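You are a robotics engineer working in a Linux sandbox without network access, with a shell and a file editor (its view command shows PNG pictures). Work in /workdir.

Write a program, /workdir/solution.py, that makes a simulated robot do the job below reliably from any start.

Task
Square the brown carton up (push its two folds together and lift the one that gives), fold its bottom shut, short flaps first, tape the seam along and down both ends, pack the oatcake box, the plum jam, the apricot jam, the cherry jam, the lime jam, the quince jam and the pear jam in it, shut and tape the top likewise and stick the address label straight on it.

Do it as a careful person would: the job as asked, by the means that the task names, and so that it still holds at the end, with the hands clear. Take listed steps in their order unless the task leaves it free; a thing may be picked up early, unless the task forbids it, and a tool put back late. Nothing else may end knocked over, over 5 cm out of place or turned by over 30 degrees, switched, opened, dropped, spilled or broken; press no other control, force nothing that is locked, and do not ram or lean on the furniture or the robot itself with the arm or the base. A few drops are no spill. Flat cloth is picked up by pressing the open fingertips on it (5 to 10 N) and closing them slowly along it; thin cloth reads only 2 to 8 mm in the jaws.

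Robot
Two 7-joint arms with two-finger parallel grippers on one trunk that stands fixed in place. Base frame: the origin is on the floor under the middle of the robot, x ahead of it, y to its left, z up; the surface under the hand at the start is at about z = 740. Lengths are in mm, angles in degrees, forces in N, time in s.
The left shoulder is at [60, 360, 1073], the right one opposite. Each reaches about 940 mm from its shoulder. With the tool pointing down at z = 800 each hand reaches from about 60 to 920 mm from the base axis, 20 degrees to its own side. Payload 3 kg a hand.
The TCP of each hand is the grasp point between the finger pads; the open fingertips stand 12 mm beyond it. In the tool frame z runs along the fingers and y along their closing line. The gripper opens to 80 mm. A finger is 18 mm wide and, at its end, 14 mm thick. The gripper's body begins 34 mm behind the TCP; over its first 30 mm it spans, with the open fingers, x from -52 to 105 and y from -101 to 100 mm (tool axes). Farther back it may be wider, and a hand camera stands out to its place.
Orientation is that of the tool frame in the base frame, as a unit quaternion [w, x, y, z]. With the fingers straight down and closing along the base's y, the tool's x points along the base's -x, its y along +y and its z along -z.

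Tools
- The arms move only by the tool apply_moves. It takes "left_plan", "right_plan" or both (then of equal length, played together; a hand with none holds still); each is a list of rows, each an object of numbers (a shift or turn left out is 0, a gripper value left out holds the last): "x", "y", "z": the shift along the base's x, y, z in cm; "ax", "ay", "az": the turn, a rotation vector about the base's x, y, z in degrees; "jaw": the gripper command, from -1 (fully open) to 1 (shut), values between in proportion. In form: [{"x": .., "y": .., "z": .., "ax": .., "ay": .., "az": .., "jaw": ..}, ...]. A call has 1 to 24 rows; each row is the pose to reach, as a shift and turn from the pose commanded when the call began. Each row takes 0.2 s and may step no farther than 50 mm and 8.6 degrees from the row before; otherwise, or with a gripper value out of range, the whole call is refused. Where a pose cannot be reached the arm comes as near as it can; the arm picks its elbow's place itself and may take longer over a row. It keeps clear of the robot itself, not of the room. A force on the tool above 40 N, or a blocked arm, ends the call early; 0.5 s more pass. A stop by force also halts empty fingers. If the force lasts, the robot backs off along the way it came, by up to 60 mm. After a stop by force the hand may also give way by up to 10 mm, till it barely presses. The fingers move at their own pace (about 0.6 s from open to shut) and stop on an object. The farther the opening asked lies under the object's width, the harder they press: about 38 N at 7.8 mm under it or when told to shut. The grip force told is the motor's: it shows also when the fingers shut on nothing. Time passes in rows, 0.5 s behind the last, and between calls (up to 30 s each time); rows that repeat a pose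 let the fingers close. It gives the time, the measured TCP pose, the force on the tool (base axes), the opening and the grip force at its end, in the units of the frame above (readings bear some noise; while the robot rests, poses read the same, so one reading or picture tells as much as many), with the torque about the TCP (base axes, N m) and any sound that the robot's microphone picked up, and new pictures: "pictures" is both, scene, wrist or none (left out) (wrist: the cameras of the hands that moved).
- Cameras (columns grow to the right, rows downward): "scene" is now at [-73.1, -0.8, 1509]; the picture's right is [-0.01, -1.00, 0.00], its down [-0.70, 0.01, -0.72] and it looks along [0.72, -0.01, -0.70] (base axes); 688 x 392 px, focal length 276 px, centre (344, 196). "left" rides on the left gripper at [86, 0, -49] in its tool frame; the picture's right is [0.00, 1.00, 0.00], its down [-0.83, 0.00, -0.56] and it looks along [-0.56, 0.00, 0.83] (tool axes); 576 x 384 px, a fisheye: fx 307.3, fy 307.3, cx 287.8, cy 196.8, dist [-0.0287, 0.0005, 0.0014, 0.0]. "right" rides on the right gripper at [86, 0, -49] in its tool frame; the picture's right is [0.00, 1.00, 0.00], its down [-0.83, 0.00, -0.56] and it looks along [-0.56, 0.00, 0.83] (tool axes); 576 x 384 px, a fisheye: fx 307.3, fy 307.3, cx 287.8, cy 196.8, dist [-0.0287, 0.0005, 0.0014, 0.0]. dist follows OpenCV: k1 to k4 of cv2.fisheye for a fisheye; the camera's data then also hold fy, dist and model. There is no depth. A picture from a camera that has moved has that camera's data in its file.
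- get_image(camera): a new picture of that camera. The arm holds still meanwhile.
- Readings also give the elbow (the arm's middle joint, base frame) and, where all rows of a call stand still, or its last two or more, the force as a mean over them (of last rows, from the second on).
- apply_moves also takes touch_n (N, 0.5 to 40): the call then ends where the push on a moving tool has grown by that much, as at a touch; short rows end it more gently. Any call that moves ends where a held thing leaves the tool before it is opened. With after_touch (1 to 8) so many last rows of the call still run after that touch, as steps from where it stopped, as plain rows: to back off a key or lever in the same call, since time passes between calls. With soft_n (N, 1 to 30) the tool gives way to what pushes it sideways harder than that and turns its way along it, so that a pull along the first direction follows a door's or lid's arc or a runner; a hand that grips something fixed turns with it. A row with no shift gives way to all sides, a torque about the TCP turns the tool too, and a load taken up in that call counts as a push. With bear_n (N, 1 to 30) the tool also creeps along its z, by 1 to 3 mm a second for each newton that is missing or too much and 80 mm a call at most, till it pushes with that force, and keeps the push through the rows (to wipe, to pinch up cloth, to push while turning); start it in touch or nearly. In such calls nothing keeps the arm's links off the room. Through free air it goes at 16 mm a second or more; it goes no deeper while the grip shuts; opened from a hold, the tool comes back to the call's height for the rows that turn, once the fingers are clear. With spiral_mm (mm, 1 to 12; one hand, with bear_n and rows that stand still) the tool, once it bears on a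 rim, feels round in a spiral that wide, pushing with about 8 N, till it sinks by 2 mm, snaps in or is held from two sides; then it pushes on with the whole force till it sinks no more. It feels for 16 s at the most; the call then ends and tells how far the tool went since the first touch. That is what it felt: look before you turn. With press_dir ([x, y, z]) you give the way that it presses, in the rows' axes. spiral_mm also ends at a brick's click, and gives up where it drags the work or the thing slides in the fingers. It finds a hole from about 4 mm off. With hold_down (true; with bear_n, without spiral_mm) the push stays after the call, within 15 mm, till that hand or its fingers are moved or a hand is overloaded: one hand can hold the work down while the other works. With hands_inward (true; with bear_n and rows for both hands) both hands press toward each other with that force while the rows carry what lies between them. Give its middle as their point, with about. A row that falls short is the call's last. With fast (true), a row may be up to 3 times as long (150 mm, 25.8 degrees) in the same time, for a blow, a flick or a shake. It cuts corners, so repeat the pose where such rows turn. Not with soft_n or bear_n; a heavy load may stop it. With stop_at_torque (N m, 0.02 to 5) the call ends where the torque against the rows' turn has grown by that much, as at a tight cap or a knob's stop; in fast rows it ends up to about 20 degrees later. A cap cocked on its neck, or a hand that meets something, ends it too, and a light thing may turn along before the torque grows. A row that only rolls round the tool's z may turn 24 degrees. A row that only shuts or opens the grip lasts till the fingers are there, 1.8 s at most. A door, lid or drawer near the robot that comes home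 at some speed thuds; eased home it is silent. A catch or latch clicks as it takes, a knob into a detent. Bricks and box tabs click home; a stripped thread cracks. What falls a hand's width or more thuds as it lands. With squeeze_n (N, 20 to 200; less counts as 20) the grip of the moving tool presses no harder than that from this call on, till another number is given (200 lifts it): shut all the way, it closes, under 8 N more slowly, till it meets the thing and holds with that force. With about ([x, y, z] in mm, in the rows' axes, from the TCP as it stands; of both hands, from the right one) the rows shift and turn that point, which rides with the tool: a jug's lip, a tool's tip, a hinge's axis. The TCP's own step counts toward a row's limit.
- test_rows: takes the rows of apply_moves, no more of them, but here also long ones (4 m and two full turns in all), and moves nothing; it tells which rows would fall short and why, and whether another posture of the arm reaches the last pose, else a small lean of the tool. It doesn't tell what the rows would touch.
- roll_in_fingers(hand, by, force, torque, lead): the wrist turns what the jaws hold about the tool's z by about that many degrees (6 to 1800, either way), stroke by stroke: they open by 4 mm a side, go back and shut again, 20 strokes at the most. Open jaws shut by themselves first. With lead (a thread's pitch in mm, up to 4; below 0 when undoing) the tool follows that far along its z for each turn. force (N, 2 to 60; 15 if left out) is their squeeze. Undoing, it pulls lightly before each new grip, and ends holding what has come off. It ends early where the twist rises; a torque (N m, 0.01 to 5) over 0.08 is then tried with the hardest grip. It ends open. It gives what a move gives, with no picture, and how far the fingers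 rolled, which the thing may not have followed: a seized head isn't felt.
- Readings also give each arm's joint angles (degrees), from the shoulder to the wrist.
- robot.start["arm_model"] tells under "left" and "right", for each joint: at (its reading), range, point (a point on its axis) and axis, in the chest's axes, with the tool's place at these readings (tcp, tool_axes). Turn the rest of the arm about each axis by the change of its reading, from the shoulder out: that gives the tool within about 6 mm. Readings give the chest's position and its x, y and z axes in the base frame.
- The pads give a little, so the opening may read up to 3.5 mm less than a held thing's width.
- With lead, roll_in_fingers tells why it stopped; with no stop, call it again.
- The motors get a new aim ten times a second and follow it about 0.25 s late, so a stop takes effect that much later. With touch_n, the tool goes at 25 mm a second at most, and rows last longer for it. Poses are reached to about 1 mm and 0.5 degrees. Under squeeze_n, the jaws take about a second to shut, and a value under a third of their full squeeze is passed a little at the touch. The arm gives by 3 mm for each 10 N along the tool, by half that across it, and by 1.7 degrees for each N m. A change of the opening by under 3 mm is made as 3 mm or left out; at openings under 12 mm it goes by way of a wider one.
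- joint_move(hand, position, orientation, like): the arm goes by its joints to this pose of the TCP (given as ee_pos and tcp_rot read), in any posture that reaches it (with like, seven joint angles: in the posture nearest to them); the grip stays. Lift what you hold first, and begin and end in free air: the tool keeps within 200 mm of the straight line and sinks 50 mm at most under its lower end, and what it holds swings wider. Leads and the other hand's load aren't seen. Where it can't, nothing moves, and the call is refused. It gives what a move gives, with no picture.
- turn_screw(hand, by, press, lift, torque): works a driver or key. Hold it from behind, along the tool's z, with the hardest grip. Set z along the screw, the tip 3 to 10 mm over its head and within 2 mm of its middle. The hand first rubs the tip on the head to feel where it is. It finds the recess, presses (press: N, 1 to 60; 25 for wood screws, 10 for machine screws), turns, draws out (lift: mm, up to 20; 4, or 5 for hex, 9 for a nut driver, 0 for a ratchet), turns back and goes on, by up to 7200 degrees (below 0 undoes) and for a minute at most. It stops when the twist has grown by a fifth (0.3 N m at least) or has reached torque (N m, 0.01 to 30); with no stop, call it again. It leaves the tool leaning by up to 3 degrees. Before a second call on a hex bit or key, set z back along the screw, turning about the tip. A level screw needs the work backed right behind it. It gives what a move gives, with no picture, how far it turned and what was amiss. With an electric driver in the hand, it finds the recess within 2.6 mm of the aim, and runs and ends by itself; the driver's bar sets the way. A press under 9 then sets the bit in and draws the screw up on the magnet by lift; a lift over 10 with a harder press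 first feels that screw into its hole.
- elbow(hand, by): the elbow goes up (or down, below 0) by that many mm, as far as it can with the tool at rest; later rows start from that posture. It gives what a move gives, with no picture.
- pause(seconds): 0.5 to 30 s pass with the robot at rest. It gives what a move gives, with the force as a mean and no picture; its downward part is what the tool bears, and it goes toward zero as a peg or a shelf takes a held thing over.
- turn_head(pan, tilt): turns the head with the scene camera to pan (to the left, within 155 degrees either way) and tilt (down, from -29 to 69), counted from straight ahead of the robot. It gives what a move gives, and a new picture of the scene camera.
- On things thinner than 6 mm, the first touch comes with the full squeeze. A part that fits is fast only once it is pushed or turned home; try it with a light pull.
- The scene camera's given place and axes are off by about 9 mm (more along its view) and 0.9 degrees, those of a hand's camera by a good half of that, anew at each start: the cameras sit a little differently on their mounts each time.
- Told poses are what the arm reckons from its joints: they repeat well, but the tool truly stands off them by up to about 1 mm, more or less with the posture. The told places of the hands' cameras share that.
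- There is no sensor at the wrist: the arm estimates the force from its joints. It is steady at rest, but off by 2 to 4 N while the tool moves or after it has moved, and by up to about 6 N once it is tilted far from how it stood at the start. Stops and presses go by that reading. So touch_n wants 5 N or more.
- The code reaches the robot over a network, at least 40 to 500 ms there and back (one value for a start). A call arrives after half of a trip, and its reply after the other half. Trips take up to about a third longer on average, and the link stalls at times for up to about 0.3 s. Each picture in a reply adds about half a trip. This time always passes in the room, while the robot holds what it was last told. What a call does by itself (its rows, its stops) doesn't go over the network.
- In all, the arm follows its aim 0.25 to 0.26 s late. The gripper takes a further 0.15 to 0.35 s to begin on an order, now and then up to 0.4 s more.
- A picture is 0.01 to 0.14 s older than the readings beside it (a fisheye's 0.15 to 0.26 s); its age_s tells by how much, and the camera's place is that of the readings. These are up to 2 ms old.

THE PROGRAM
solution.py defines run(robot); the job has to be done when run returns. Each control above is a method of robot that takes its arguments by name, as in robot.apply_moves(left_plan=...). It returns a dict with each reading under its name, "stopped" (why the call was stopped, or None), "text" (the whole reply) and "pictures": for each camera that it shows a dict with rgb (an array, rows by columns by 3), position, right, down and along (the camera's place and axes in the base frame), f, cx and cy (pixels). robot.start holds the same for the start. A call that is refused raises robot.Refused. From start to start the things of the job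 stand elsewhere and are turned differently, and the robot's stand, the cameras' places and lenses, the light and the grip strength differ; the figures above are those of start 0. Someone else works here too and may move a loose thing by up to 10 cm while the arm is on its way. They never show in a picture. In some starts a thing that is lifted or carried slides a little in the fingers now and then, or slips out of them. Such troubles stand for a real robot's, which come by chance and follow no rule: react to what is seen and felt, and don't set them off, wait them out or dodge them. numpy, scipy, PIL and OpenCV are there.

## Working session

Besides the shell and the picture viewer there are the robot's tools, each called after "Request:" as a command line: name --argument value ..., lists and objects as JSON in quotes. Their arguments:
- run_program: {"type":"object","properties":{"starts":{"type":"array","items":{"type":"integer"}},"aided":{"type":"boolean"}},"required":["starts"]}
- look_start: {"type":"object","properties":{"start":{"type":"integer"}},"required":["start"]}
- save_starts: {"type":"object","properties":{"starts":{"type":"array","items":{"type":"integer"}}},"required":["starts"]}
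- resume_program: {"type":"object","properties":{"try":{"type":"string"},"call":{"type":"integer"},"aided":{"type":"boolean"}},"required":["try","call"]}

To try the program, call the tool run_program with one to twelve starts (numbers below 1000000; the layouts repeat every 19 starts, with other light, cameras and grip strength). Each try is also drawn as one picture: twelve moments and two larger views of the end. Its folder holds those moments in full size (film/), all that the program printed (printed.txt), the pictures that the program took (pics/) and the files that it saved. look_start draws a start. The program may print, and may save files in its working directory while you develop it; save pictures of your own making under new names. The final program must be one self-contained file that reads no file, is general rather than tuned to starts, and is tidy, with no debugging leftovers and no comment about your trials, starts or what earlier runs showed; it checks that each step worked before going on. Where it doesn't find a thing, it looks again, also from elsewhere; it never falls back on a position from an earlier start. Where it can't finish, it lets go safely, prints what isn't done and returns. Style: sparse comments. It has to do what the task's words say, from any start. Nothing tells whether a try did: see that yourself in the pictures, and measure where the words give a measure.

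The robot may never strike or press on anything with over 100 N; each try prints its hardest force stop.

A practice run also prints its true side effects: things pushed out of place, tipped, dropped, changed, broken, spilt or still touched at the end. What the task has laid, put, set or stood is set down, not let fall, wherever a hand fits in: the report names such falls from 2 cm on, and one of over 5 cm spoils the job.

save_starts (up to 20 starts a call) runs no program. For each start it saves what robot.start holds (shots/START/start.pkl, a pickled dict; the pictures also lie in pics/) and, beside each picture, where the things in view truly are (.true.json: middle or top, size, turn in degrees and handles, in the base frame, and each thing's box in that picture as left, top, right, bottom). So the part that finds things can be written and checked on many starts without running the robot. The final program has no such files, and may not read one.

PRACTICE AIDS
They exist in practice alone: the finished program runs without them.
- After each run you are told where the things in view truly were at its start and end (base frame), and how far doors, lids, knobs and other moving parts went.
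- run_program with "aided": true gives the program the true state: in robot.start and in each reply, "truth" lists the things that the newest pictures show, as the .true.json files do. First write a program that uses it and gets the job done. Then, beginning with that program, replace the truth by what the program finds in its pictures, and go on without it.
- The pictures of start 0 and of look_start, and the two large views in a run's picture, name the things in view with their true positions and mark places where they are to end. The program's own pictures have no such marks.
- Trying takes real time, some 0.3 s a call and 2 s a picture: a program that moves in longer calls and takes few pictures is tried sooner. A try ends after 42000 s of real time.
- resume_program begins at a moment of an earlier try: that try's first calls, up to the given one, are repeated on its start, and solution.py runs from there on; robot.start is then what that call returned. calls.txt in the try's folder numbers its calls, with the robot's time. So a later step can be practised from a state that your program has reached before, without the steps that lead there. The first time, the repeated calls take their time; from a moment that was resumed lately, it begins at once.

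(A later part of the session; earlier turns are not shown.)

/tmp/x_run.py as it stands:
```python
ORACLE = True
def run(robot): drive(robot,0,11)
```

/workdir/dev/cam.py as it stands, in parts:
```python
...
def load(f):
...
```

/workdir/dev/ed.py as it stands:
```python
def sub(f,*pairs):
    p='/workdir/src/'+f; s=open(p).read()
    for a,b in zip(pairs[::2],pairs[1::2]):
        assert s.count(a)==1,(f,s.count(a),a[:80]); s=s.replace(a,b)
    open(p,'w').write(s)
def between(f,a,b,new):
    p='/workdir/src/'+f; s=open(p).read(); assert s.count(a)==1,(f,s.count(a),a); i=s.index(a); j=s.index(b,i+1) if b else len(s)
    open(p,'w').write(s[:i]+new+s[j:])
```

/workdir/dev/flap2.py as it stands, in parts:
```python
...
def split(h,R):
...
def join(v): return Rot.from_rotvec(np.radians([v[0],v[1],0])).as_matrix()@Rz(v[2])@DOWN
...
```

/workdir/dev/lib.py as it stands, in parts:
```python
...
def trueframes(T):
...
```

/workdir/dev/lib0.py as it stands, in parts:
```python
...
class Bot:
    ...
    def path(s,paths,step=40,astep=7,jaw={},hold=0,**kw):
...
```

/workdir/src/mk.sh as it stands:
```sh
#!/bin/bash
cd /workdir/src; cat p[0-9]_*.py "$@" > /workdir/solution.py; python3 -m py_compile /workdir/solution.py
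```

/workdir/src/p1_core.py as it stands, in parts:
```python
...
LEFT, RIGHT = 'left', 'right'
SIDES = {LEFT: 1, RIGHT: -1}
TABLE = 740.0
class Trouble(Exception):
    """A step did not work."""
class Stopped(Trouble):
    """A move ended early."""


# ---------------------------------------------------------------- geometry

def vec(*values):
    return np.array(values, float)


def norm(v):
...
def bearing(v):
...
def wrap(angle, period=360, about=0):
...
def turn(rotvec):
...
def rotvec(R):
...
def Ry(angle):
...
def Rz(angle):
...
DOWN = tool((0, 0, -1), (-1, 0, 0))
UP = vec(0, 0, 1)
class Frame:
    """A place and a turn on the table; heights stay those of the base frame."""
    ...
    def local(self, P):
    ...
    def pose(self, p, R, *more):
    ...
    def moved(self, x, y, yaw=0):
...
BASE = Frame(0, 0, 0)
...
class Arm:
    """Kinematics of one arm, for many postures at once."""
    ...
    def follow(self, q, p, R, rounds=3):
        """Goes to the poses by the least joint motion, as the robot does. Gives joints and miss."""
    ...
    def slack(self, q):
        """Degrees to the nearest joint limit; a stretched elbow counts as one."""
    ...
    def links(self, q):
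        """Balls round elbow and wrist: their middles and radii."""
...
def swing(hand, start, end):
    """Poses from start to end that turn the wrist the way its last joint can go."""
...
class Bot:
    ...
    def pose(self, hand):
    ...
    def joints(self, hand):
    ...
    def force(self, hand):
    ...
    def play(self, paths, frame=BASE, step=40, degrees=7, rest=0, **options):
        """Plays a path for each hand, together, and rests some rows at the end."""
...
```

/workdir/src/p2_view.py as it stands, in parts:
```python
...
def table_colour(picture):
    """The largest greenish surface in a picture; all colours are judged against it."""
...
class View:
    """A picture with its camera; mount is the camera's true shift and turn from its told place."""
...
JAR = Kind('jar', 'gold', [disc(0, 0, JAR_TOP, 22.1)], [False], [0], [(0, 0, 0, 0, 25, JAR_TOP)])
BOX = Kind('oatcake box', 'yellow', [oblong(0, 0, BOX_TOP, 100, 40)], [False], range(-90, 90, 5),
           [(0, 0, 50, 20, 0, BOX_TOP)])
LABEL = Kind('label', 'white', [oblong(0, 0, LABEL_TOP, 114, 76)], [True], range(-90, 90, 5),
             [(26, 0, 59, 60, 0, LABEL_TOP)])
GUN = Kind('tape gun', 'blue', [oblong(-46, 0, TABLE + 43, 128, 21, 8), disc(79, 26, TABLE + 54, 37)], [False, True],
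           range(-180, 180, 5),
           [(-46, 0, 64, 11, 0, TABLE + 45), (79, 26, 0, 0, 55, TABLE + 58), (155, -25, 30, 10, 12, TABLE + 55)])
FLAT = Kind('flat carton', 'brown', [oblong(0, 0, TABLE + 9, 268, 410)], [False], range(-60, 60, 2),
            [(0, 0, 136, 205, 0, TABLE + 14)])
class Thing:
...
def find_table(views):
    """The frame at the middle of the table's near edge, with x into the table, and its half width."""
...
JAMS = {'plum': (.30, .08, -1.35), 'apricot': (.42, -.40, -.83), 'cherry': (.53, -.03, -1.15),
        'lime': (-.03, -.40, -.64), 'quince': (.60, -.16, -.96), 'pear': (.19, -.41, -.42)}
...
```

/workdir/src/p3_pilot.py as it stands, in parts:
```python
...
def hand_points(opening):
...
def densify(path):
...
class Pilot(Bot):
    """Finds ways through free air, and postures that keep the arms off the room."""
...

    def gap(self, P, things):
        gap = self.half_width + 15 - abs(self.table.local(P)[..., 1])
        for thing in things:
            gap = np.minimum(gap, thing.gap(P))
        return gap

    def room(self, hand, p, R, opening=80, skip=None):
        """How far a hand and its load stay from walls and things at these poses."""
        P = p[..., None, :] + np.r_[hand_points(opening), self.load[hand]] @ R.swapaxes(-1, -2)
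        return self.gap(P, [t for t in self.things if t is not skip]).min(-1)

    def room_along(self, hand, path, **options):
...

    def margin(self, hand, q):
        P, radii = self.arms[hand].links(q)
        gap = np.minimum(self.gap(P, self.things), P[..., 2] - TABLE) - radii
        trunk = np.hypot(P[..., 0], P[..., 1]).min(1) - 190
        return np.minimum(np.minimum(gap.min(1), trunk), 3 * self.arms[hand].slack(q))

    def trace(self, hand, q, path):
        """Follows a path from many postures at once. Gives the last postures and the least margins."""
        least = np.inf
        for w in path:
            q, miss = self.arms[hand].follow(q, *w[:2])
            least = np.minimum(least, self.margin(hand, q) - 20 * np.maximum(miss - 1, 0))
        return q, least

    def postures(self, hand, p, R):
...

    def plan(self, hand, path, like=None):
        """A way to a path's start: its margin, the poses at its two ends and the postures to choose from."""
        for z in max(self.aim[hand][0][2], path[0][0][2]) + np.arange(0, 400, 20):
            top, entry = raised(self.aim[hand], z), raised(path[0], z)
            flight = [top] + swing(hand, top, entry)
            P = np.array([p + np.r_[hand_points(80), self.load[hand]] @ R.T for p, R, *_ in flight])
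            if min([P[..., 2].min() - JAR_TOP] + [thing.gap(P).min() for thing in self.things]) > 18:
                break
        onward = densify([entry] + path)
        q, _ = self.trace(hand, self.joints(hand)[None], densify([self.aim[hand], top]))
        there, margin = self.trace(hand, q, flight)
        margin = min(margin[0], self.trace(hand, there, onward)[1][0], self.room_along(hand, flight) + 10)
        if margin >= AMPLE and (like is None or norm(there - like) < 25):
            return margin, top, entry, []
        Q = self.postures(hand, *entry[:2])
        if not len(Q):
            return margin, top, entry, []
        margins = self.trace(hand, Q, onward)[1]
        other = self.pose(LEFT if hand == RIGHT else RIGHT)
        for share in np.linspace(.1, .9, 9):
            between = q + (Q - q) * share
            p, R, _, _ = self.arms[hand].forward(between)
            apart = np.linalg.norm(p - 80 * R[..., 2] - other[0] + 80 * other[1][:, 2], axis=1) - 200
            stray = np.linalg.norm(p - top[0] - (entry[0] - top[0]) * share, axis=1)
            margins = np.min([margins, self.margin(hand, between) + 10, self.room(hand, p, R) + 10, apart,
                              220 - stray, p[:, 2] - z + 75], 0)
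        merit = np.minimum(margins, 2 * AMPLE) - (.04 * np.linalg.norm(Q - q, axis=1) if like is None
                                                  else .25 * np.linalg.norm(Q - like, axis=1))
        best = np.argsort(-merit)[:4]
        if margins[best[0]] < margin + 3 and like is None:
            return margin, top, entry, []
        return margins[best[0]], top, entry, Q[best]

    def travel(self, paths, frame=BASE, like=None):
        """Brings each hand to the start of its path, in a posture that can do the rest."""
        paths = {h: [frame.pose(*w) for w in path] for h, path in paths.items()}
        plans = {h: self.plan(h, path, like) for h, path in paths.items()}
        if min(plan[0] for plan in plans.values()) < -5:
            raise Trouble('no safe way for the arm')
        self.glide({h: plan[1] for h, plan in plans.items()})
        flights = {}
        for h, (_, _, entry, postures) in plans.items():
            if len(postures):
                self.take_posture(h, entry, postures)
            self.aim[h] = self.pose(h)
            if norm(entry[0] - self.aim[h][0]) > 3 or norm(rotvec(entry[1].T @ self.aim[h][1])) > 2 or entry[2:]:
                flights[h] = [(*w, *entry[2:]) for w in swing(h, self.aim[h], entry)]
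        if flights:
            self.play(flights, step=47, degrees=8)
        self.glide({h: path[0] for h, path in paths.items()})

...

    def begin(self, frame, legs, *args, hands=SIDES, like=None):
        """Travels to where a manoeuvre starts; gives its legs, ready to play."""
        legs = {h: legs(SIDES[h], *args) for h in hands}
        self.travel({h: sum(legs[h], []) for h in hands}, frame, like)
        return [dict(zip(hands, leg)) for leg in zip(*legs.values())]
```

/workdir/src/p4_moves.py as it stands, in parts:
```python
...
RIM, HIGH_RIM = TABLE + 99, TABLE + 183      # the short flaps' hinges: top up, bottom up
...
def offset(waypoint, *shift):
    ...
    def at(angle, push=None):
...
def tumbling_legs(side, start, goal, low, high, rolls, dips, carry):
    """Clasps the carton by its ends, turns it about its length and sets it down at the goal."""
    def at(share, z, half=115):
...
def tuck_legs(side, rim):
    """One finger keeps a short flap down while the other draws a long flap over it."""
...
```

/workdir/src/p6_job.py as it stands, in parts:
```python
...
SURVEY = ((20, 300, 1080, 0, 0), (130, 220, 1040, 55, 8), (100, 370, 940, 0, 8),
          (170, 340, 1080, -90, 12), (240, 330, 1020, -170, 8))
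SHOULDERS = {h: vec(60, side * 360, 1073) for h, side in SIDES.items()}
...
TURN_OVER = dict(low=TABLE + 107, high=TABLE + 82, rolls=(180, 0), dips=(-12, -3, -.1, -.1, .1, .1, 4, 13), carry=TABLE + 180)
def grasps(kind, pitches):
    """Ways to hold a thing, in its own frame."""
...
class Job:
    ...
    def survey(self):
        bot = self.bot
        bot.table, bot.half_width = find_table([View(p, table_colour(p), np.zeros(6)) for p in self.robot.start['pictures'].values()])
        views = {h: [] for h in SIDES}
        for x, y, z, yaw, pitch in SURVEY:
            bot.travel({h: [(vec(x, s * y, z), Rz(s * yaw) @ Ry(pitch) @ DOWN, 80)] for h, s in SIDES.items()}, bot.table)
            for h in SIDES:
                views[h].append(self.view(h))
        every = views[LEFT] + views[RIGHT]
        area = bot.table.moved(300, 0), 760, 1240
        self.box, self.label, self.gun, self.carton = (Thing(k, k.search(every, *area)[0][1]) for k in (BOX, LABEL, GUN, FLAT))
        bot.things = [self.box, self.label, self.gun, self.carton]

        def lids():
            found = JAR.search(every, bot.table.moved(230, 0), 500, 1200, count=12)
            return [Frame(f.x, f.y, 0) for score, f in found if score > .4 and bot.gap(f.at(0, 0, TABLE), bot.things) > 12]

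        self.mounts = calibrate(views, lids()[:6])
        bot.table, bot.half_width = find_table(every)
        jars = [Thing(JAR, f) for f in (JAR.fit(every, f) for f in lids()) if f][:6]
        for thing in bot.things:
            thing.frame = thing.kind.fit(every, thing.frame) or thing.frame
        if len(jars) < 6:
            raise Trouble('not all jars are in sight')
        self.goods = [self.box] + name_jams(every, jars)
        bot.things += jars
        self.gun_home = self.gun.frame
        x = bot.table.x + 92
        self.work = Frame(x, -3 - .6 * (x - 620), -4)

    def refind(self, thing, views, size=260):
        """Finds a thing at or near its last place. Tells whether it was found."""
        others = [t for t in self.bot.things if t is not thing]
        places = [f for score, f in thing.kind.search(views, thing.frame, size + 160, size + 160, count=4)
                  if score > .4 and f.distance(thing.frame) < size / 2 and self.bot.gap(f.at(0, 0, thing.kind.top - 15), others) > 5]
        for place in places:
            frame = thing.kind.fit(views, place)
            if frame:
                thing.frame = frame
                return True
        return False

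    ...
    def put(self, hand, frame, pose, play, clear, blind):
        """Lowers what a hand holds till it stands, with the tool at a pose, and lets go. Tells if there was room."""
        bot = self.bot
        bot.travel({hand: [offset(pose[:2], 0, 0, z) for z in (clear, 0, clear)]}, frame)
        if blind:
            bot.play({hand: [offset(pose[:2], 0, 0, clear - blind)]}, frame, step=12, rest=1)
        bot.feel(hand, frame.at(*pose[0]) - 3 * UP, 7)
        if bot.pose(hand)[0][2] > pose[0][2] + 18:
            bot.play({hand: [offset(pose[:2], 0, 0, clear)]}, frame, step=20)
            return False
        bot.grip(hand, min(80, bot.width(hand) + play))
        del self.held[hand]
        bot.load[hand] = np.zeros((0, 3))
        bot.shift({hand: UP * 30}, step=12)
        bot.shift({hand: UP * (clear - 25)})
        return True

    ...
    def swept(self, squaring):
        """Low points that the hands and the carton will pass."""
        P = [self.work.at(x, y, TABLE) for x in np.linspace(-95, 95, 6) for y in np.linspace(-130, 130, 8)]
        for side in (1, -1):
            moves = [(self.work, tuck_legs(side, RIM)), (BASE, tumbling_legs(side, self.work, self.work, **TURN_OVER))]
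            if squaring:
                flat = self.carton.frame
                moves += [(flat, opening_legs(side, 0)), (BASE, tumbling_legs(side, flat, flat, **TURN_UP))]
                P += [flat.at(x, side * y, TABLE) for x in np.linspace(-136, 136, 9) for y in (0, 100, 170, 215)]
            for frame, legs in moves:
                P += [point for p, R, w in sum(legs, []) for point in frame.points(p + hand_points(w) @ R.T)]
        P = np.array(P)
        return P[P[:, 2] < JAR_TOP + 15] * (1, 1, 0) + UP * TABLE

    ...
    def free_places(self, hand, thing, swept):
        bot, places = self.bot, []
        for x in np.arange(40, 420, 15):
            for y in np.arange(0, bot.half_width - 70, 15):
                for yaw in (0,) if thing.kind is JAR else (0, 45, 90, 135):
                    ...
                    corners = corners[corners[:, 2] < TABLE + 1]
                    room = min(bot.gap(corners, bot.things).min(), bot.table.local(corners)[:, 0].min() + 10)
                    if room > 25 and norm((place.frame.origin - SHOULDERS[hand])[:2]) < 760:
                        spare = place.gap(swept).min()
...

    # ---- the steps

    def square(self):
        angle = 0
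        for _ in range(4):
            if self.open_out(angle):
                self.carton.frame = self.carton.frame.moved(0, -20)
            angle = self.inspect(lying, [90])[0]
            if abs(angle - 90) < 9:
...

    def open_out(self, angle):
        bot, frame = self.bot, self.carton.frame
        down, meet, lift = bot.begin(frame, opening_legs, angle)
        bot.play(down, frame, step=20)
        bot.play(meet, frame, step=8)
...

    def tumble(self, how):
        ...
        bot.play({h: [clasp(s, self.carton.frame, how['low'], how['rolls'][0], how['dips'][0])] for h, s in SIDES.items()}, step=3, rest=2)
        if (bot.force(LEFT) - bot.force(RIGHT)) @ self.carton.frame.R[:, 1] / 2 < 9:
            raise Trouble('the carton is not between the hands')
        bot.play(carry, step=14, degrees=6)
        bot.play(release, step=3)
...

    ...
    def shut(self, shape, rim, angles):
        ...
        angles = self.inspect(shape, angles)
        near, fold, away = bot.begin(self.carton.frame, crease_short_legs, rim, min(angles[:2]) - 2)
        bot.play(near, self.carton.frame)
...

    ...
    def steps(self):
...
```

```bash
cd /workdir/dev; cat > fake.py <<'P'
# offline kinematic dry run of the whole job on a saved layout
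from lib import *
import sys,traceback
class Refused(Exception): pass
class FakeRobot:
    Refused=Refused
    def __init__(s,n):
        s.start=pickle.load(open(f'/workdir/shots/{n}/start.pkl','rb')); s.st={k:v for k,v in s.start.items() if k!='pictures'}
        ch=vec(*s.start['chest position']); s.arms={h:Arm(s.start['arm_model'][h],ch) for h in SIDES}
        s.q={h:vec(*s.st[h+'_joint angles'])[None] for h in SIDES}; s.aim={}
        for h in SIDES:
            w,x,y,z=s.st[h+'_tcp_rot']; s.aim[h]=vec(*s.st[h+'_ee_pos']),Rotation.from_quat([x,y,z,w]).as_matrix()
        s.t=0; s.n=0; s.job=None; s.minw={h:0 for h in SIDES}; s.warn=[]
    def out(s,text=''):
        for h in SIDES:
            p,R=s.aim[h]; x,y,z,w=Rotation.from_matrix(R).as_quat()
            s.st[h+'_ee_pos']=list(p); s.st[h+'_tcp_rot']=[w,x,y,z]; s.st[h+'_joint angles']=list(s.q[h][0])
        s.n+=1; return {**s.st,'text':text,'stopped':None,'pictures':{}}
    def where(s): return '>'.join(f'{x.name}:{x.lineno}' for x in traceback.extract_stack() if 'p6_' in x.filename and x.name!='<lambda>')
    def apply_moves(s,left_plan=None,right_plan=None,**o):
        text=''; plans={h:p for h,p in ((LEFT,left_plan),(RIGHT,right_plan)) if p}; base=dict(s.aim); n=len(next(iter(plans.values()))); assert 1<=n<=24
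        for i in range(n):
            for h,plan in plans.items():
                r=plan[i]; p=base[h][0]+10*vec(r['x'],r['y'],r['z']); R=turn(vec(r['ax'],r['ay'],r['az']))@base[h][1]
                assert norm(p-s.aim[h][0])<50.01 and norm(rotvec(R@s.aim[h][1].T))<8.61,'row too long'
                s.q[h],miss=s.arms[h].follow(s.q[h],p,R,4); s.aim[h]=p,R
                if miss[0]>8: s.warn.append(f'miss {miss[0]:.0f} {h} {s.where()}')
                m=s.job.bot.margin(h,s.q[h])[0]
                if m<0: s.warn.append(f'links {m:.0f} {h} {s.where()}')
                s.st[h+'_gripper_width']=max(40*(1-r['jaw']),s.minw[h] if r['jaw']>.99 else 0)
            P={h:s.aim[h][0]+hand_points(s.st[h+'_gripper_width'])@s.aim[h][1].T for h in SIDES}
            d=np.linalg.norm(P[LEFT][:,None]-P[RIGHT],axis=2).min()
            if d<15: s.warn.append(f'hands {d:.0f} {s.where()}')
            for h in plans:
                for t in s.job.bot.things:
                    if t is not s.job.carton and t is not s.target and t.gap(P[h]).min()<3: s.warn.append(f'near {t.name} {t.gap(P[h]).min():.0f} {h} {s.where()}')
        s.t+=.2*n+.8; return s.out(text)
    def joint_move(s,hand,position,orientation,like):
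        w,x,y,z=orientation; s.aim[hand]=vec(*position),Rotation.from_quat([x,y,z,w]).as_matrix()
        s.q[hand],_=s.arms[hand].follow(vec(*like)[None],*s.aim[hand],10); s.t+=5; s.jm=getattr(s,'jm',0)+1; return s.out()
    def pause(s,seconds): s.t+=seconds; return s.out()
    target=None
def layout(n):
    T={}
    for f in glob.glob(f'/workdir/shots/{n}/pics/*.true.json'):
        for t in json.load(open(f))['things']: T[t['name']]=t
    return T
exec(open('/workdir/dev/fakejob.py').read())
def dry(n,last=99):
    r=FakeRobot(n); job=FakeJob(r); r.job=job; job.n=n; res=[]
    for i,(name,step) in enumerate(job.steps()):
        if i>last: break
        t=time.time()
        try: step()
        except Exception as e:
            res.append(f"FAIL {name} {'>'.join(f'{x.name}:{x.lineno}' for x in traceback.extract_tb(e.__traceback__)[1:])} {e!r}"); break
    seen={}
    for w in r.warn: seen.setdefault(' '.join(x for x in w.split() if not x.lstrip('-').isdigit()),w)
    return f"{n}: t={r.t:.0f} calls={r.n} jm={getattr(r,'jm',0)} moved={getattr(job,'puts',0)} "+'\n    '.join(res+list(seen.values())[:8])
if __name__=='__main__':
    from multiprocessing import Pool
    ns=list(map(int,sys.argv[1:])) or range(19)
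    with Pool(min(len(ns),os.cpu_count())) as p:
        for o in p.imap(dry,ns): print(o,flush=True)
P
cat > fakejob.py <<'P'
import builtins
def require(*a): pass
class FakeJob(Job):
    def view(s,hand): s.robot.t+=.5; return None
    def survey(s):
        b=s.bot; T=layout(s.n); F=trueframes(T)
        b.table,b.half_width=find_table([View(p,table_colour(p),np.zeros(6)) for p in s.robot.start['pictures'].values()])
        for x,y,z,yaw,pitch in SURVEY: b.travel({h:[(vec(x,k*y,z),Rz(k*yaw)@Ry(pitch)@DOWN,80)] for h,k in SIDES.items()},b.table)
        s.box,s.label,s.gun,s.carton=(Thing(k,F[n]) for k,n in((BOX,'oatcake box'),(LABEL,'address label'),(GUN,'blue tape gun'),(FLAT,'brown carton')))
        s.label.frame=s.label.frame.moved(0,0,wrap(s.label.frame.yaw,180)-s.label.frame.yaw); s.carton.frame=Frame(s.carton.frame.x,s.carton.frame.y,wrap(s.carton.frame.yaw))
        jars=[]
        for n in JAMS: t=Thing(JAR,Frame(F[n+' jam'].x,F[n+' jam'].y,0)); t.name=n+' jam'; jars.append(t)
        b.things=[s.box,s.label,s.gun,s.carton]+jars; s.goods=[s.box]+jars; s.settle()
    def refind(s,thing,*a):
        s.robot.target=thing
        for h in SIDES: s.robot.minw[h]={JAR:49,BOX:39,GUN:22}.get(thing.kind,0)
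        return True
    def look_over(s): s.bot.travel({h:[(vec(40,k*310,1050),DOWN,80)] for h,k in SIDES.items()},s.bot.table)
    def fit_carton(s,views,shape,angles): return s.carton.frame,angles
    def put_on_table(s,*a,**k): s.puts=getattr(s,'puts',0)+1; return Job.put_on_table(s,*a,**k)
P
python3 - <<'P'
from ed import *
sub('p1_core.py','''    """A move ended early."""

''','''    """A move ended early."""


def require(condition, complaint):
    if not condition:
        raise Trouble(complaint)

''')
sub('p6_job.py','''        bot.things += jars
        self.gun_home = self.gun.frame
        x = bot.table.x + 92
''','''        bot.things += jars
        self.settle()

    def settle(self):
        self.gun_home = self.gun.frame
        x = self.bot.table.x + 92
''','''        if (bot.force(LEFT) - bot.force(RIGHT)) @ self.carton.frame.R[:, 1] / 2 < 9:
            raise Trouble('the carton is not between the hands')
''','''        require((bot.force(LEFT) - bot.force(RIGHT)) @ self.carton.frame.R[:, 1] / 2 > 9, 'the carton is not between the hands')
''')
P
nproc; export OMP_NUM_THREADS=1; time python3 fake.py 2>&1 | cut -c1-220
```

```text
2
0: t=20 calls=11 jm=0 moved=0 FAIL looking round survey:9><genexpr>:9 KeyError('brown carton')
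1: t=19 calls=10 jm=0 moved=0 FAIL looking round survey:9><genexpr>:9 KeyError('blue tape gun')
2: t=20 calls=10 jm=0 moved=0 FAIL looking round survey:9><genexpr>:9 KeyError('blue tape gun')
3: t=20 calls=10 jm=0 moved=0 FAIL looking round survey:9><genexpr>:9 KeyError('blue tape gun')
4: t=20 calls=10 jm=0 moved=0 FAIL looking round survey:9><genexpr>:9 KeyError('blue tape gun')
5: t=9 calls=4 jm=1 moved=0 FAIL looking round survey:8>travel:106 Trouble('no safe way for the arm')
6: t=20 calls=10 jm=0 moved=0 FAIL looking round survey:9><genexpr>:9 KeyError('blue tape gun')
7: t=20 calls=10 jm=0 moved=0 FAIL looking round survey:9><genexpr>:9 KeyError('blue tape gun')
8: t=20 calls=10 jm=0 moved=0 FAIL looking round survey:9><genexpr>:9 KeyError('blue tape gun')
9: t=19 calls=10 jm=0 moved=0 FAIL looking round survey:9><genexpr>:9 KeyError('blue tape gun')
10: t=20 calls=10 jm=0 moved=0 FAIL looking round survey:9><genexpr>:9 KeyError('blue tape gun')
11: t=21 calls=11 jm=0 moved=0 FAIL looking round survey:9><genexpr>:9 KeyError('blue tape gun')
12: t=19 calls=10 jm=0 moved=0 FAIL looking round survey:9><genexpr>:9 KeyError('blue tape gun')
13: t=21 calls=11 jm=0 moved=0 FAIL looking round survey:9><genexpr>:9 KeyError('blue tape gun')
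14: t=20 calls=10 jm=0 moved=0 FAIL looking round survey:9><genexpr>:9 KeyError('brown carton')
15: t=21 calls=11 jm=0 moved=0 FAIL looking round survey:9><genexpr>:9 KeyError('blue tape gun')
16: t=20 calls=10 jm=0 moved=0 FAIL looking round survey:9><genexpr>:9 KeyError('blue tape gun')
17: t=21 calls=11 jm=0 moved=0 FAIL looking round survey:9><genexpr>:9 KeyError('blue tape gun')
18: t=20 calls=10 jm=0 moved=0 FAIL looking round survey:9><genexpr>:9 KeyError('blue tape gun')
real	0m5.679s
user	0m9.870s
sys	0m0.440s
```

```bash
cd /workdir/dev; python3 - <<'P'
from fake import *
for n in range(19):
    T={}
    for m in [int(x) for x in os.listdir('/workdir/shots') if int(x)%19==n]: T.update(layout(m))
    names=['oatcake box','address label','blue tape gun','brown carton','brown carton left wall','brown carton back wall']+[j+' jam' for j in JAMS]
    g=lambda k:tuple(int(v) for v in T[k]['centre'][:2]) if k in T else None
    W=T.get('brown carton left wall')
    print(n,'missing',[x for x in names if x not in T],'leftwall',W and W['centre'][:2],W and round(bearing(W['axis'])),'label',g('address label'))
P
```

```text
0 missing ['brown carton'] leftwall [720.0, 105.0] 180 label (845, 295)
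1 missing ['blue tape gun', 'brown carton'] leftwall [706.0, 85.0] 180 label (845, 295)
2 missing ['blue tape gun', 'brown carton'] leftwall [720.0, 105.0] 180 label (845, 295)
3 missing ['blue tape gun'] leftwall [688.0, 112.0] 180 label (940, 268)
4 missing ['blue tape gun', 'brown carton', 'brown carton left wall'] leftwall None None label (825, 400)
5 missing ['blue tape gun', 'brown carton', 'brown carton back wall'] leftwall [570.0, 595.0] -140 label (444, 736)
6 missing ['blue tape gun'] leftwall [720.0, 105.0] 180 label (845, 295)
7 missing ['blue tape gun', 'brown carton'] leftwall [707.0, 96.0] 178 label (892, 294)
8 missing ['blue tape gun', 'brown carton back wall'] leftwall [720.0, 205.0] 180 label (845, 395)
9 missing ['blue tape gun', 'brown carton'] leftwall [720.0, 105.0] 180 label (845, 295)
10 missing ['blue tape gun'] leftwall [720.0, 105.0] 180 label (845, 295)
11 missing ['blue tape gun', 'brown carton'] leftwall [711.0, 227.0] 177 label (931, 382)
12 missing ['blue tape gun', 'brown carton'] leftwall [720.0, 105.0] 180 label (845, 295)
13 missing ['blue tape gun'] leftwall [651.0, 206.0] -157 label (877, 376)
14 missing ['brown carton', 'brown carton left wall'] leftwall None None label (865, 324)
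15 missing ['blue tape gun'] leftwall [688.0, 140.0] -168 label (941, 284)
16 missing ['blue tape gun'] leftwall [720.0, 105.0] 180 label (845, 295)
17 missing ['blue tape gun'] leftwall [670.0, 157.0] -175 label (908, 235)
18 missing ['blue tape gun'] leftwall [705.0, 111.0] -172 label (849, 312)
```

```bash
cd /workdir/dev; python3 - <<'P'
s=open('fakejob.py').read()
s=s.replace("b=s.bot; T=layout(s.n); F=trueframes(T)","""b=s.bot; T={}
        for m in [int(x) for x in os.listdir('/workdir/shots') if int(x)%19==s.n]: T.update(layout(m))
        F=trueframes(T)
        for k,d in (('left wall',-120),('back wall',85)):
            if 'brown carton '+k in T: W=T['brown carton '+k]; F['brown carton']=Frame(*W['centre'][:2],wrap(bearing(W['axis'])-180)).moved(0,d)
        G={3:(861,-356,-1),7:(879,-380,-7),11:(946,-294,22),13:(835,-279,13),14:(856,-295,4)}.get(s.n,(834,-371+(100 if s.n in(4,8) else 0),10))
        F['blue tape gun']=Frame(*G).moved(-43,-17)""")
open('fakejob.py','w').write(s)
P
python3 - <<'P'
from fake import *
F=trueframes(layout(0)); g=F['blue tape gun']; print(Frame(834,-371,10).local(g.origin))
P
export OMP_NUM_THREADS=1; time python3 fake.py 0 3 2>&1 | cut -c1-220
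```

```text
[-43.4 -17.    0. ]
0: t=180 calls=83 jm=2 moved=4 FAIL standing it bottom up stand:284>tumble:277>require:22 Trouble('the carton is not between the hands')
3: t=192 calls=90 jm=1 moved=5 FAIL standing it bottom up stand:284>tumble:277>require:22 Trouble('the carton is not between the hands')
real	0m6.320s
user	0m11.504s
sys	0m0.144s
```

```bash
cd /workdir/dev; sed -i 's/^import builtins/import lib/; s/^def require(\*a): pass/lib.require=lambda *a:None/' fakejob.py; export OMP_NUM_THREADS=1; time python3 fake.py 2>&1 | cut -c1-200
```

```text
0: t=206 calls=91 jm=4 moved=4 FAIL shutting the bottom <lambda>:393>shut:292>begin:134>travel:106 Trouble('no safe way for the arm')
1: t=156 calls=65 jm=5 moved=3 FAIL standing it bottom up stand:284>tumble:272>begin:134>travel:106 Trouble('no safe way for the arm')
    links -3 left square:241>open_out:256
    links -10 left square:243>inspect:87
2: t=238 calls=102 jm=8 moved=5 FAIL shutting the bottom <lambda>:393>shut:292>begin:134>travel:106 Trouble('no safe way for the arm')
    links -1 left square:241>open_out:256
    links -1 left square:243>inspect:87
3: t=218 calls=98 jm=3 moved=5 FAIL shutting the bottom <lambda>:393>shut:292>begin:134>travel:106 Trouble('no safe way for the arm')
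4: t=198 calls=89 jm=2 moved=4 FAIL shutting the bottom <lambda>:393>shut:292>begin:134>travel:106 Trouble('no safe way for the arm')
    links -7 right square:241>open_out:261
    miss 10 right square:241>open_out:261
    miss 19 right square:241>open_out:265
    links -12 right square:241>open_out:265
5: t=9 calls=4 jm=1 moved=0 FAIL looking round survey:14>travel:106 Trouble('no safe way for the arm')
6: t=197 calls=87 jm=3 moved=4 FAIL shutting the bottom <lambda>:393>shut:292>begin:134>travel:106 Trouble('no safe way for the arm')
7: t=177 calls=84 jm=0 moved=5 FAIL standing it bottom up stand:284>tumble:272>begin:134>travel:106 Trouble('no safe way for the arm')
8: t=147 calls=63 jm=3 moved=3 FAIL standing it bottom up stand:284>tumble:272>begin:134>travel:106 Trouble('no safe way for the arm')
    links -6 right square:241>open_out:259
    miss 9 right square:241>open_out:259
    miss 26 right square:241>open_out:261
    miss 48 right square:241>open_out:265
    links -16 right square:241>open_out:265
9: t=209 calls=88 jm=6 moved=4 FAIL shutting the bottom <lambda>:393>shut:292>begin:134>travel:106 Trouble('no safe way for the arm')
10: t=220 calls=91 jm=8 moved=4 FAIL shutting the bottom <lambda>:393>shut:292>begin:134>travel:106 Trouble('no safe way for the arm')
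11: t=191 calls=88 jm=2 moved=5 FAIL standing it bottom up stand:284>tumble:272>begin:134>travel:106 Trouble('no safe way for the arm')
    links -1 right square:241>open_out:259
    miss 9 right square:241>open_out:259
    miss 31 right square:241>open_out:261
    miss 54 right square:241>open_out:265
    links -10 right square:241>open_out:265
12: t=207 calls=91 jm=4 moved=4 FAIL shutting the bottom <lambda>:393>shut:292>begin:134>travel:106 Trouble('no safe way for the arm')
13: t=85 calls=44 jm=1 moved=3 FAIL making room make_room:215 Trouble('the cherry jam cannot be got out of the way')
14: t=183 calls=77 jm=4 moved=3 FAIL shutting the bottom <lambda>:393>shut:292>begin:134>travel:106 Trouble('no safe way for the arm')
    links -9 left square:241>open_out:256
    links -8 left square:243>inspect:87
15: t=236 calls=102 jm=7 moved=5 FAIL shutting the bottom <lambda>:393>shut:292>begin:134>travel:106 Trouble('no safe way for the arm')
16: t=85 calls=43 jm=0 moved=3 FAIL making room make_room:215 Trouble('the cherry jam cannot be got out of the way')
17: t=204 calls=89 jm=4 moved=4 FAIL shutting the bottom <lambda>:393>shut:292>begin:134>travel:106 Trouble('no safe way for the arm')
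18: t=219 calls=90 jm=8 moved=4 FAIL shutting the bottom <lambda>:393>shut:292>begin:134>travel:106 Trouble('no safe way for the arm')
real	0m57.292s
user	1m49.638s
sys	0m0.434s
```

```bash
cd /workdir/dev; cat >> fakejob.py <<'P'
def why(b,hand,q):
    P,r=b.arms[hand].links(q[None]); o={'slack%d'%np.minimum(q-b.arms[hand].low,b.arms[hand].high-q).argmin():3*b.arms[hand].slack(q[None])[0],'trunk':np.hypot(P[0,:,0],P[0,:,1]).min()-190,'table':(P[0,:,2]-TABLE-r).min(),'wall':(b.gap(P,[])[0]-r).min()}
    for t in b.things: g=t.gap(P)[0]-r; o[t.name+str(g.argmin())]=g.min()
    k=min(o,key=o.get); return k,round(o[k])
def explain(b,hand,path):
    m,top,entry,Q=b.plan(hand,path); onward=densify([entry]+path); Q=b.postures(hand,*entry[:2]); o=f'{hand} plan {m:.0f} from {b.aim[hand][0]} q {b.joints(hand)} entry {entry[0]} room {b.room_along(hand,[top]+swing(hand,top,entry)):.0f} n={len(Q)}'
    if len(Q):
        M=b.trace(hand,Q,onward)[1]; q=Q[M.argmax()]; o+=f' best {M.max():.0f} {q}'; w=[]
        for i,x in enumerate(onward): q,miss=b.arms[hand].follow(q[None],*x[:2]); q=q[0]; w.append((why(b,hand,q)[::-1],i,round(miss[0])))
        o+=f' {min(w)} of {len(onward)} miss {max(x[2] for x in w)}'
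    return o
_travel=Pilot.travel
def travel(b,paths,frame=BASE,like=None):
    try: return _travel(b,paths,frame,like)
    except Trouble as e:
        raise Trouble(str(e)+''.join('\n      '+explain(b,h,[frame.pose(*w) for w in p]) for h,p in paths.items()))
Pilot.travel=travel
P
sed -i 's/{e!r}/{e}/' fake.py; export OMP_NUM_THREADS=1; time python3 fake.py 0 1 7 8 2>&1 | cut -c1-260
```

```text
0: t=206 calls=91 jm=4 moved=4 FAIL shutting the bottom <lambda>:393>shut:292>begin:134>travel:42 no safe way for the arm
      left plan -32 from [ 637.1  246.6 1122. ] q [-31.5   6.   40.1 106.1  10.8  68.6 -89.5] entry [ 644.5  208.8 1122. ] room 114 n=103 best -32 [-32.5   9.9  46.6 103.1   5.   68.1   7.8] ((-32, 'flat carton6'), 19, 0) of 29 miss 0
      right plan -32 from [ 602.2 -252.2 1122. ] q [-28.2  -3.1  34.7 115.1  17.1  65.8 -86.3] entry [ 614.8 -215.8 1122. ] room 114 n=100 best -32 [-30.7   1.   42.1 111.2  12.   65.3  10.7] ((-32, 'flat carton6'), 19, 0) of 29 miss 0
1: t=156 calls=65 jm=5 moved=3 FAIL standing it bottom up stand:284>tumble:272>begin:134>travel:42 no safe way for the arm
      left plan 26 from [ 705.  195. 1030.] q [-25.8  27.3  43.5  97.5  -5.6  58.7 -73.5] entry [ 703.7  123.6 1030. ] room 89 n=79 best 45 [ 17.3  27.8 -14.2 104.6  94.1  79.5  19.1] ((45, 'flat carton6'), 8, 0) of 29 miss 0
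      right plan -9 from [ 705. -305. 1030.] q [ -3.8  19.1   5.9  99.7  13.8  61.5 -94.8] entry [ 703.7 -233.6 1030. ] room 89 n=71 best -9 [-41.   34.1  42.1 105.2  65.9  67.5  22.2] ((-9, 'flat carton6'), 21, 0) of 29 miss 0
    links -3 left square:241>open_out:256
    links -10 left square:243>inspect:87
7: t=177 calls=84 jm=0 moved=5 FAIL standing it bottom up stand:284>tumble:272>begin:134>travel:42 no safe way for the arm
      left plan 26 from [ 710.4  205.9 1030. ] q [-23.6  27.   39.8  96.1  -3.6  59.8 -77.4] entry [ 707.   134.5 1030. ] room 89 n=73 best 45 [-15.3  30.1  22.9 103.   79.3  69.   20.3] ((45, 'flat carton6'), 8, 0) of 29 miss 0
      right plan -15 from [ 695.5 -293.9 1030. ] q [-19.3  18.6  24.3 102.8   7.5  59.  -88.3] entry [ 696.2 -222.5 1030. ] room 89 n=66 best -15 [-17.7  25.8  15.  107.7  79.9  76.   18.1] ((-15, 'flat carton6'), 22, 0) of 29 miss 0
8: t=147 calls=63 jm=3 moved=3 FAIL standing it bottom up stand:284>tumble:272>begin:134>travel:42 no safe way for the arm
      left plan -22 from [ 720.  315. 1030.] q [-44.6  33.1  54.9  95.6 -14.2  63.2 -78.5] entry [ 718.7  243.6 1030. ] room 89 n=78 best -22 [ 118.9  -59.8 -107.8  104.6   32.4   49.9   38.7] ((-22, 'flat carton6'), 22, 0) of 29 miss 0
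      right plan 45 from [ 720. -185. 1030.] q [ 35.7  27.  -29.1  91.7  29.5  65.  -93.3] entry [ 718.7 -113.6 1030. ] room 89 n=54 best 45 [ 17.4  30.2 -13.7 100.8  94.6  78.9  20.4] ((45, 'flat carton6'), 8, 0) of 29 miss 0
    links -6 right square:241>open_out:259
    miss 9 right square:241>open_out:259
    miss 26 right square:241>open_out:261
    miss 48 right square:241>open_out:265
    links -16 right square:241>open_out:265
real	0m14.225s
user	0m25.244s
sys	0m0.163s
```

```bash
cd /workdir/dev; python3 - <<'P'
from ed import *
sub('p3_pilot.py','''    def margin(self, hand, q):
        P, radii = self.arms[hand].links(q)
        gap = np.minimum(self.gap(P, self.things), P[..., 2] - TABLE) - radii
''','''    def margin(self, hand, q, skip=None):
        P, radii = self.arms[hand].links(q)
        gap = np.minimum(self.gap(P, skip), P[..., 2] - TABLE) - radii
''','''    def gap(self, P, things):
        gap = self.half_width + 15 - abs(self.table.local(P)[..., 1])
        for thing in things:
            gap = np.minimum(gap, thing.gap(P))
        return gap
''','''    def gap(self, P, skip=None):
        """How far points are from the side walls and from all things but one."""
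        return np.min([self.half_width + 15 - abs(self.table.local(P)[..., 1])]
                      + [thing.gap(P) for thing in self.things if thing is not skip], 0)
''','self.gap(P, [t for t in self.things if t is not skip]).min(-1)','self.gap(P, skip).min(-1)',
'def trace(self, hand, q, path):','def trace(self, hand, q, path, skip=None):','self.margin(hand, q) - 20','self.margin(hand, q, skip) - 20',
'def plan(self, hand, path, like=None):','def plan(self, hand, path, like=None, skip=None):',
'self.trace(hand, there, onward)[1][0]','self.trace(hand, there, onward, skip)[1][0]','self.trace(hand, Q, onward)[1]','self.trace(hand, Q, onward, skip)[1]',
'def travel(self, paths, frame=BASE, like=None):','def travel(self, paths, frame=BASE, like=None, skip=None):','self.plan(h, path, like) for','self.plan(h, path, like, skip) for',
'''    def begin(self, frame, legs, *args, hands=SIDES, like=None):
        """Travels to where a manoeuvre starts; gives its legs, ready to play."""
        legs = {h: legs(SIDES[h], *args) for h in hands}
        self.travel({h: sum(legs[h], []) for h in hands}, frame, like)
        return [dict(zip(hands, leg)) for leg in zip(*legs.values())]
''','')
sub('p6_job.py','bot.gap(f.at(0, 0, TABLE), bot.things)','bot.gap(f.at(0, 0, TABLE))','        others = [t for t in self.bot.things if t is not thing]\n','','thing.kind.top - 15), others)','thing.kind.top - 15), thing)',
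'bot.gap(corners, bot.things)','bot.gap(corners)',
'''    # ---- the steps
''','''    # ---- the steps

    def begin(self, legs, *args, hands=SIDES, like=None, frame=None):
        """Travels to where a manoeuvre on the carton starts; gives its legs, ready to play."""
        legs = {h: legs(SIDES[h], *args) for h in hands}
        self.bot.travel({h: sum(legs[h], []) for h in hands}, frame or self.carton.frame, like, self.carton)
        return [dict(zip(hands, leg)) for leg in zip(*legs.values())]
''','''bot.begin(
            BASE, lambda side: tumbling_legs(side, self.carton.frame, self.work, **how))''','''self.begin(
            lambda side: tumbling_legs(side, self.carton.frame, self.work, **how), frame=BASE)''',
'''bot.begin(
            frame, taping_legs''','''self.begin(
            taping_legs''','bot.begin(frame, opening_legs','self.begin(opening_legs')
s=open('/workdir/src/p6_job.py').read().replace('bot.begin(self.carton.frame, ','self.begin('); open('/workdir/src/p6_job.py','w').write(s)
s=open('fakejob.py').read().replace("b.gap(P,[])[0]","(b.half_width+15-abs(b.table.local(P)[0,:,1]))").replace('like=None):\n    try: return _travel(b,paths,frame,like)','like=None,skip=None):\n    try: return _travel(b,paths,frame,like,skip)'); open('fakejob.py','w').write(s)
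s=open('fake.py').read().replace("margin(h,s.q[h])[0]","margin(h,s.q[h],s.job.carton)[0]"); open('fake.py','w').write(s)
P
export OMP_NUM_THREADS=1; time python3 fake.py 0 3 2>&1 | cut -c1-260; cd ../src; ./go.sh 1 0 11
```

```text
0: t=0 calls=0 jm=0 moved=0 FAIL looking round survey:14>travel:40>travel:106>glide:120>play:229>send:238>apply_moves:28 'FakeJob' object has no attribute 'carton'
3: t=0 calls=0 jm=0 moved=0 FAIL looking round survey:14>travel:40>travel:115>play:229>send:238>apply_moves:28 'FakeJob' object has no attribute 'carton'
real	0m0.745s
user	0m0.811s
sys	0m0.148s
```

```bash
cd /workdir/dev; sed -i 's/^class FakeJob(Job):/class FakeJob(Job):\n    carton=None/' fakejob.py; export OMP_NUM_THREADS=1; time python3 fake.py 0 3 2>&1 | cut -c1-260
```

```text
0: t=372 calls=147 jm=5 moved=5 FAIL taping the bottom <lambda>:399>tape:342>put_on_table:27>put_on_table:161 no place for the tape gun
    hands 14 shut:310
    links -3 right tape:322>begin:240
3: t=309 calls=130 jm=4 moved=5 FAIL taping the bottom <lambda>:399>tape:320 the tape gun is out of reach
    hands 14 shut:310
real	0m9.181s
user	0m17.259s
sys	0m0.131s
```

```bash
cd /workdir/dev; cat >> fakejob.py <<'P'
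_choose=Job.choose
def choose(s,hand,options,thing):
    c=_choose(s,hand,options,thing)
    if c is None and len(options)<=4:
        for f,g in options[:2]:
            p,R,o=f.pose(*g)
            s.robot.warn.insert(0,f"CHOOSE {thing.name} room{s.bot.room_along(hand,[(p+UP*z,R) for z in (0,20,50,100)],opening=o,skip=thing):.0f} stretch{norm(p-210*R[:,2]-SHOULDERS[hand]):.0f} "+explain(s.bot,hand,[f.pose(*offset(g,0,0,z)) for z in (45,0,45)]))
    return c
FakeJob.choose=choose
P
export OMP_NUM_THREADS=1; time python3 fake.py 0 3 2>&1 | cut -c1-320
```

```text
0: t=372 calls=147 jm=5 moved=5 FAIL taping the bottom <lambda>:399>tape:342>put_on_table:27>put_on_table:161 no place for the tape gun
    CHOOSE tape gun room25 stretch741 right plan -510 from [ 611.4 -121.3 1234.6] q [   3.5  -13.7   23.5  129.4 -124.4   37.7  -52.8] entry [ 794.6 -395.2 1234.6] room 108 n=0
    hands 14 shut:310
    links -3 right tape:322>begin:240
3: t=309 calls=130 jm=4 moved=5 FAIL taping the bottom <lambda>:399>tape:320 the tape gun is out of reach
    CHOOSE tape gun room-1 stretch746 right plan 20 from [ 597.8 -249.5 1037. ] q [ 46.3   1.3 -38.4 123.5  18.1  53.9 -88.6] entry [ 814.5 -372.2 1037. ] room 152 n=116 best 20 [ 18.6  42.  -30.3  67.7  21.1  71.4  -9.4] ((20, 'tape gun6'), 6, 0) of 8 miss 0
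    CHOOSE tape gun room0 stretch764 right plan 16 from [ 597.8 -249.5 1037. ] q [ 46.3   1.3 -38.4 123.5  18.1  53.9 -88.6] entry [ 817.7 -372.2 1037. ] room 152 n=117 best 16 [-13.8  45.3  22.4  58.6 -16.   78.8   6.5] ((16, 'tape gun6'), 6, 0) of 8 miss 0
    hands 14 shut:310
real	0m8.619s
user	0m16.249s
sys	0m0.164s
```

```bash
cd /workdir/dev; python3 - <<'P'
from ed import *
sub('p3_pilot.py','for z in max(self.aim[hand][0][2], path[0][0][2]) + np.arange(0, 400, 20):','for z in min(self.aim[hand][0][2], path[0][0][2]) + np.arange(0, 500, 20):',
'p[:, 2] - z + 75','p[:, 2] - min(top[0][2], entry[0][2]) + 75')
sub('p6_job.py','''        for side in (1, -1):
            moves = [(self.work, tuck_legs(side, RIM)), (BASE, tumbling_legs(side, self.work, self.work, **TURN_OVER))]
''','''        for side in (1, -1):
            moves = [(self.work, tuck_legs(side, RIM)), (BASE, tumbling_legs(side, self.work, self.work, **TURN_OVER)),
                     (self.gun.frame, [grasps(GUN, [0])])]
''')
s=open('fake.py').read().replace('d<15','d<12'); open('fake.py','w').write(s)
P
export OMP_NUM_THREADS=1; time python3 fake.py 0 3 1 2 2>&1 | cut -c1-320
```

```text
0: t=440 calls=160 jm=7 moved=5 FAIL packing pack:371>put:142>travel:43 no safe way for the arm
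      left plan -60 from [797.8 464.3 885. ] q [-149.2  -71.3  111.9   70.9   64.5   76.8  -34.1] entry [ 647.6   -4.8 1005. ] room 24 n=83 best -60 [-10.3  43.   57.1  86.3 -37.2  71.2  47.9] ((-60, 'flat carton6'), 5, 0) of 10 miss 0
    hands 6 shut:311
    hands 9 spread:353
    hands 5 spread:354
3: t=466 calls=170 jm=9 moved=6 FAIL packing pack:371>put:142>travel:43 no safe way for the arm
      left plan -60 from [689.6 448.3 885. ] q [-35.   32.1  29.3 107.2 -21.1  46.2 -85.4] entry [ 643.2   -2.1 1005. ] room 24 n=84 best -60 [-11.2  42.1  57.4  87.8 -36.8  70.5  48. ] ((-60, 'flat carton6'), 5, 0) of 10 miss 0
    hands 6 shut:311
    hands 9 spread:353
    hands 5 spread:354
1: t=424 calls=149 jm=8 moved=4 FAIL packing pack:371>put:142>travel:43 no safe way for the arm
      left plan -60 from [757. 382. 885.] q [-27.1  42.9  31.3  90.2 -25.8  54.2 -95.4] entry [ 644.9   -3.2 1005. ] room 24 n=86 best -60 [-10.9  42.5  57.3  87.2 -37.   70.8  48. ] ((-60, 'flat carton6'), 5, 0) of 10 miss 0
    hands 6 shut:311
    hands 9 spread:353
    hands 5 spread:354
2: t=478 calls=172 jm=12 moved=6 FAIL packing pack:371>put:142>travel:43 no safe way for the arm
      left plan -60 from [702. 441. 885.] q [  -7.4   30.     0.3  105.1   -0.2   45.  -144.1] entry [ 629.9    5.8 1005. ] room 24 n=83 best -60 [-13.4  39.   57.7  92.5 -34.9  68.3  47.9] ((-60, 'flat carton6'), 5, 0) of 10 miss 0
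    hands 6 shut:311
    hands 9 spread:353
    hands 5 spread:354
real	0m21.380s
user	0m39.997s
sys	0m0.120s
```

```bash
cd /workdir/dev; python3 - <<'P'
from ed import *
sub('p6_job.py','bot.travel({hand: [offset(pose[:2], 0, 0, z) for z in (clear, 0, clear)]}, frame)','bot.travel({hand: [offset(pose[:2], 0, 0, z) for z in (clear, 0, clear)]}, frame, skip=self.carton if blind else None)')
P
export OMP_NUM_THREADS=1; time python3 fake.py 0 3 2>&1 | cut -c1-320; cd ../src; ./go.sh 1 0 11
```

```text
0: t=871 calls=331 jm=15 moved=6 hands 6 shut:311
    hands 9 spread:353
    hands 5 spread:354
3: t=885 calls=338 jm=13 moved=7 hands 6 shut:311
    hands 9 spread:353
    hands 5 spread:354
real	0m14.605s
user	0m28.210s
sys	0m0.079s
```

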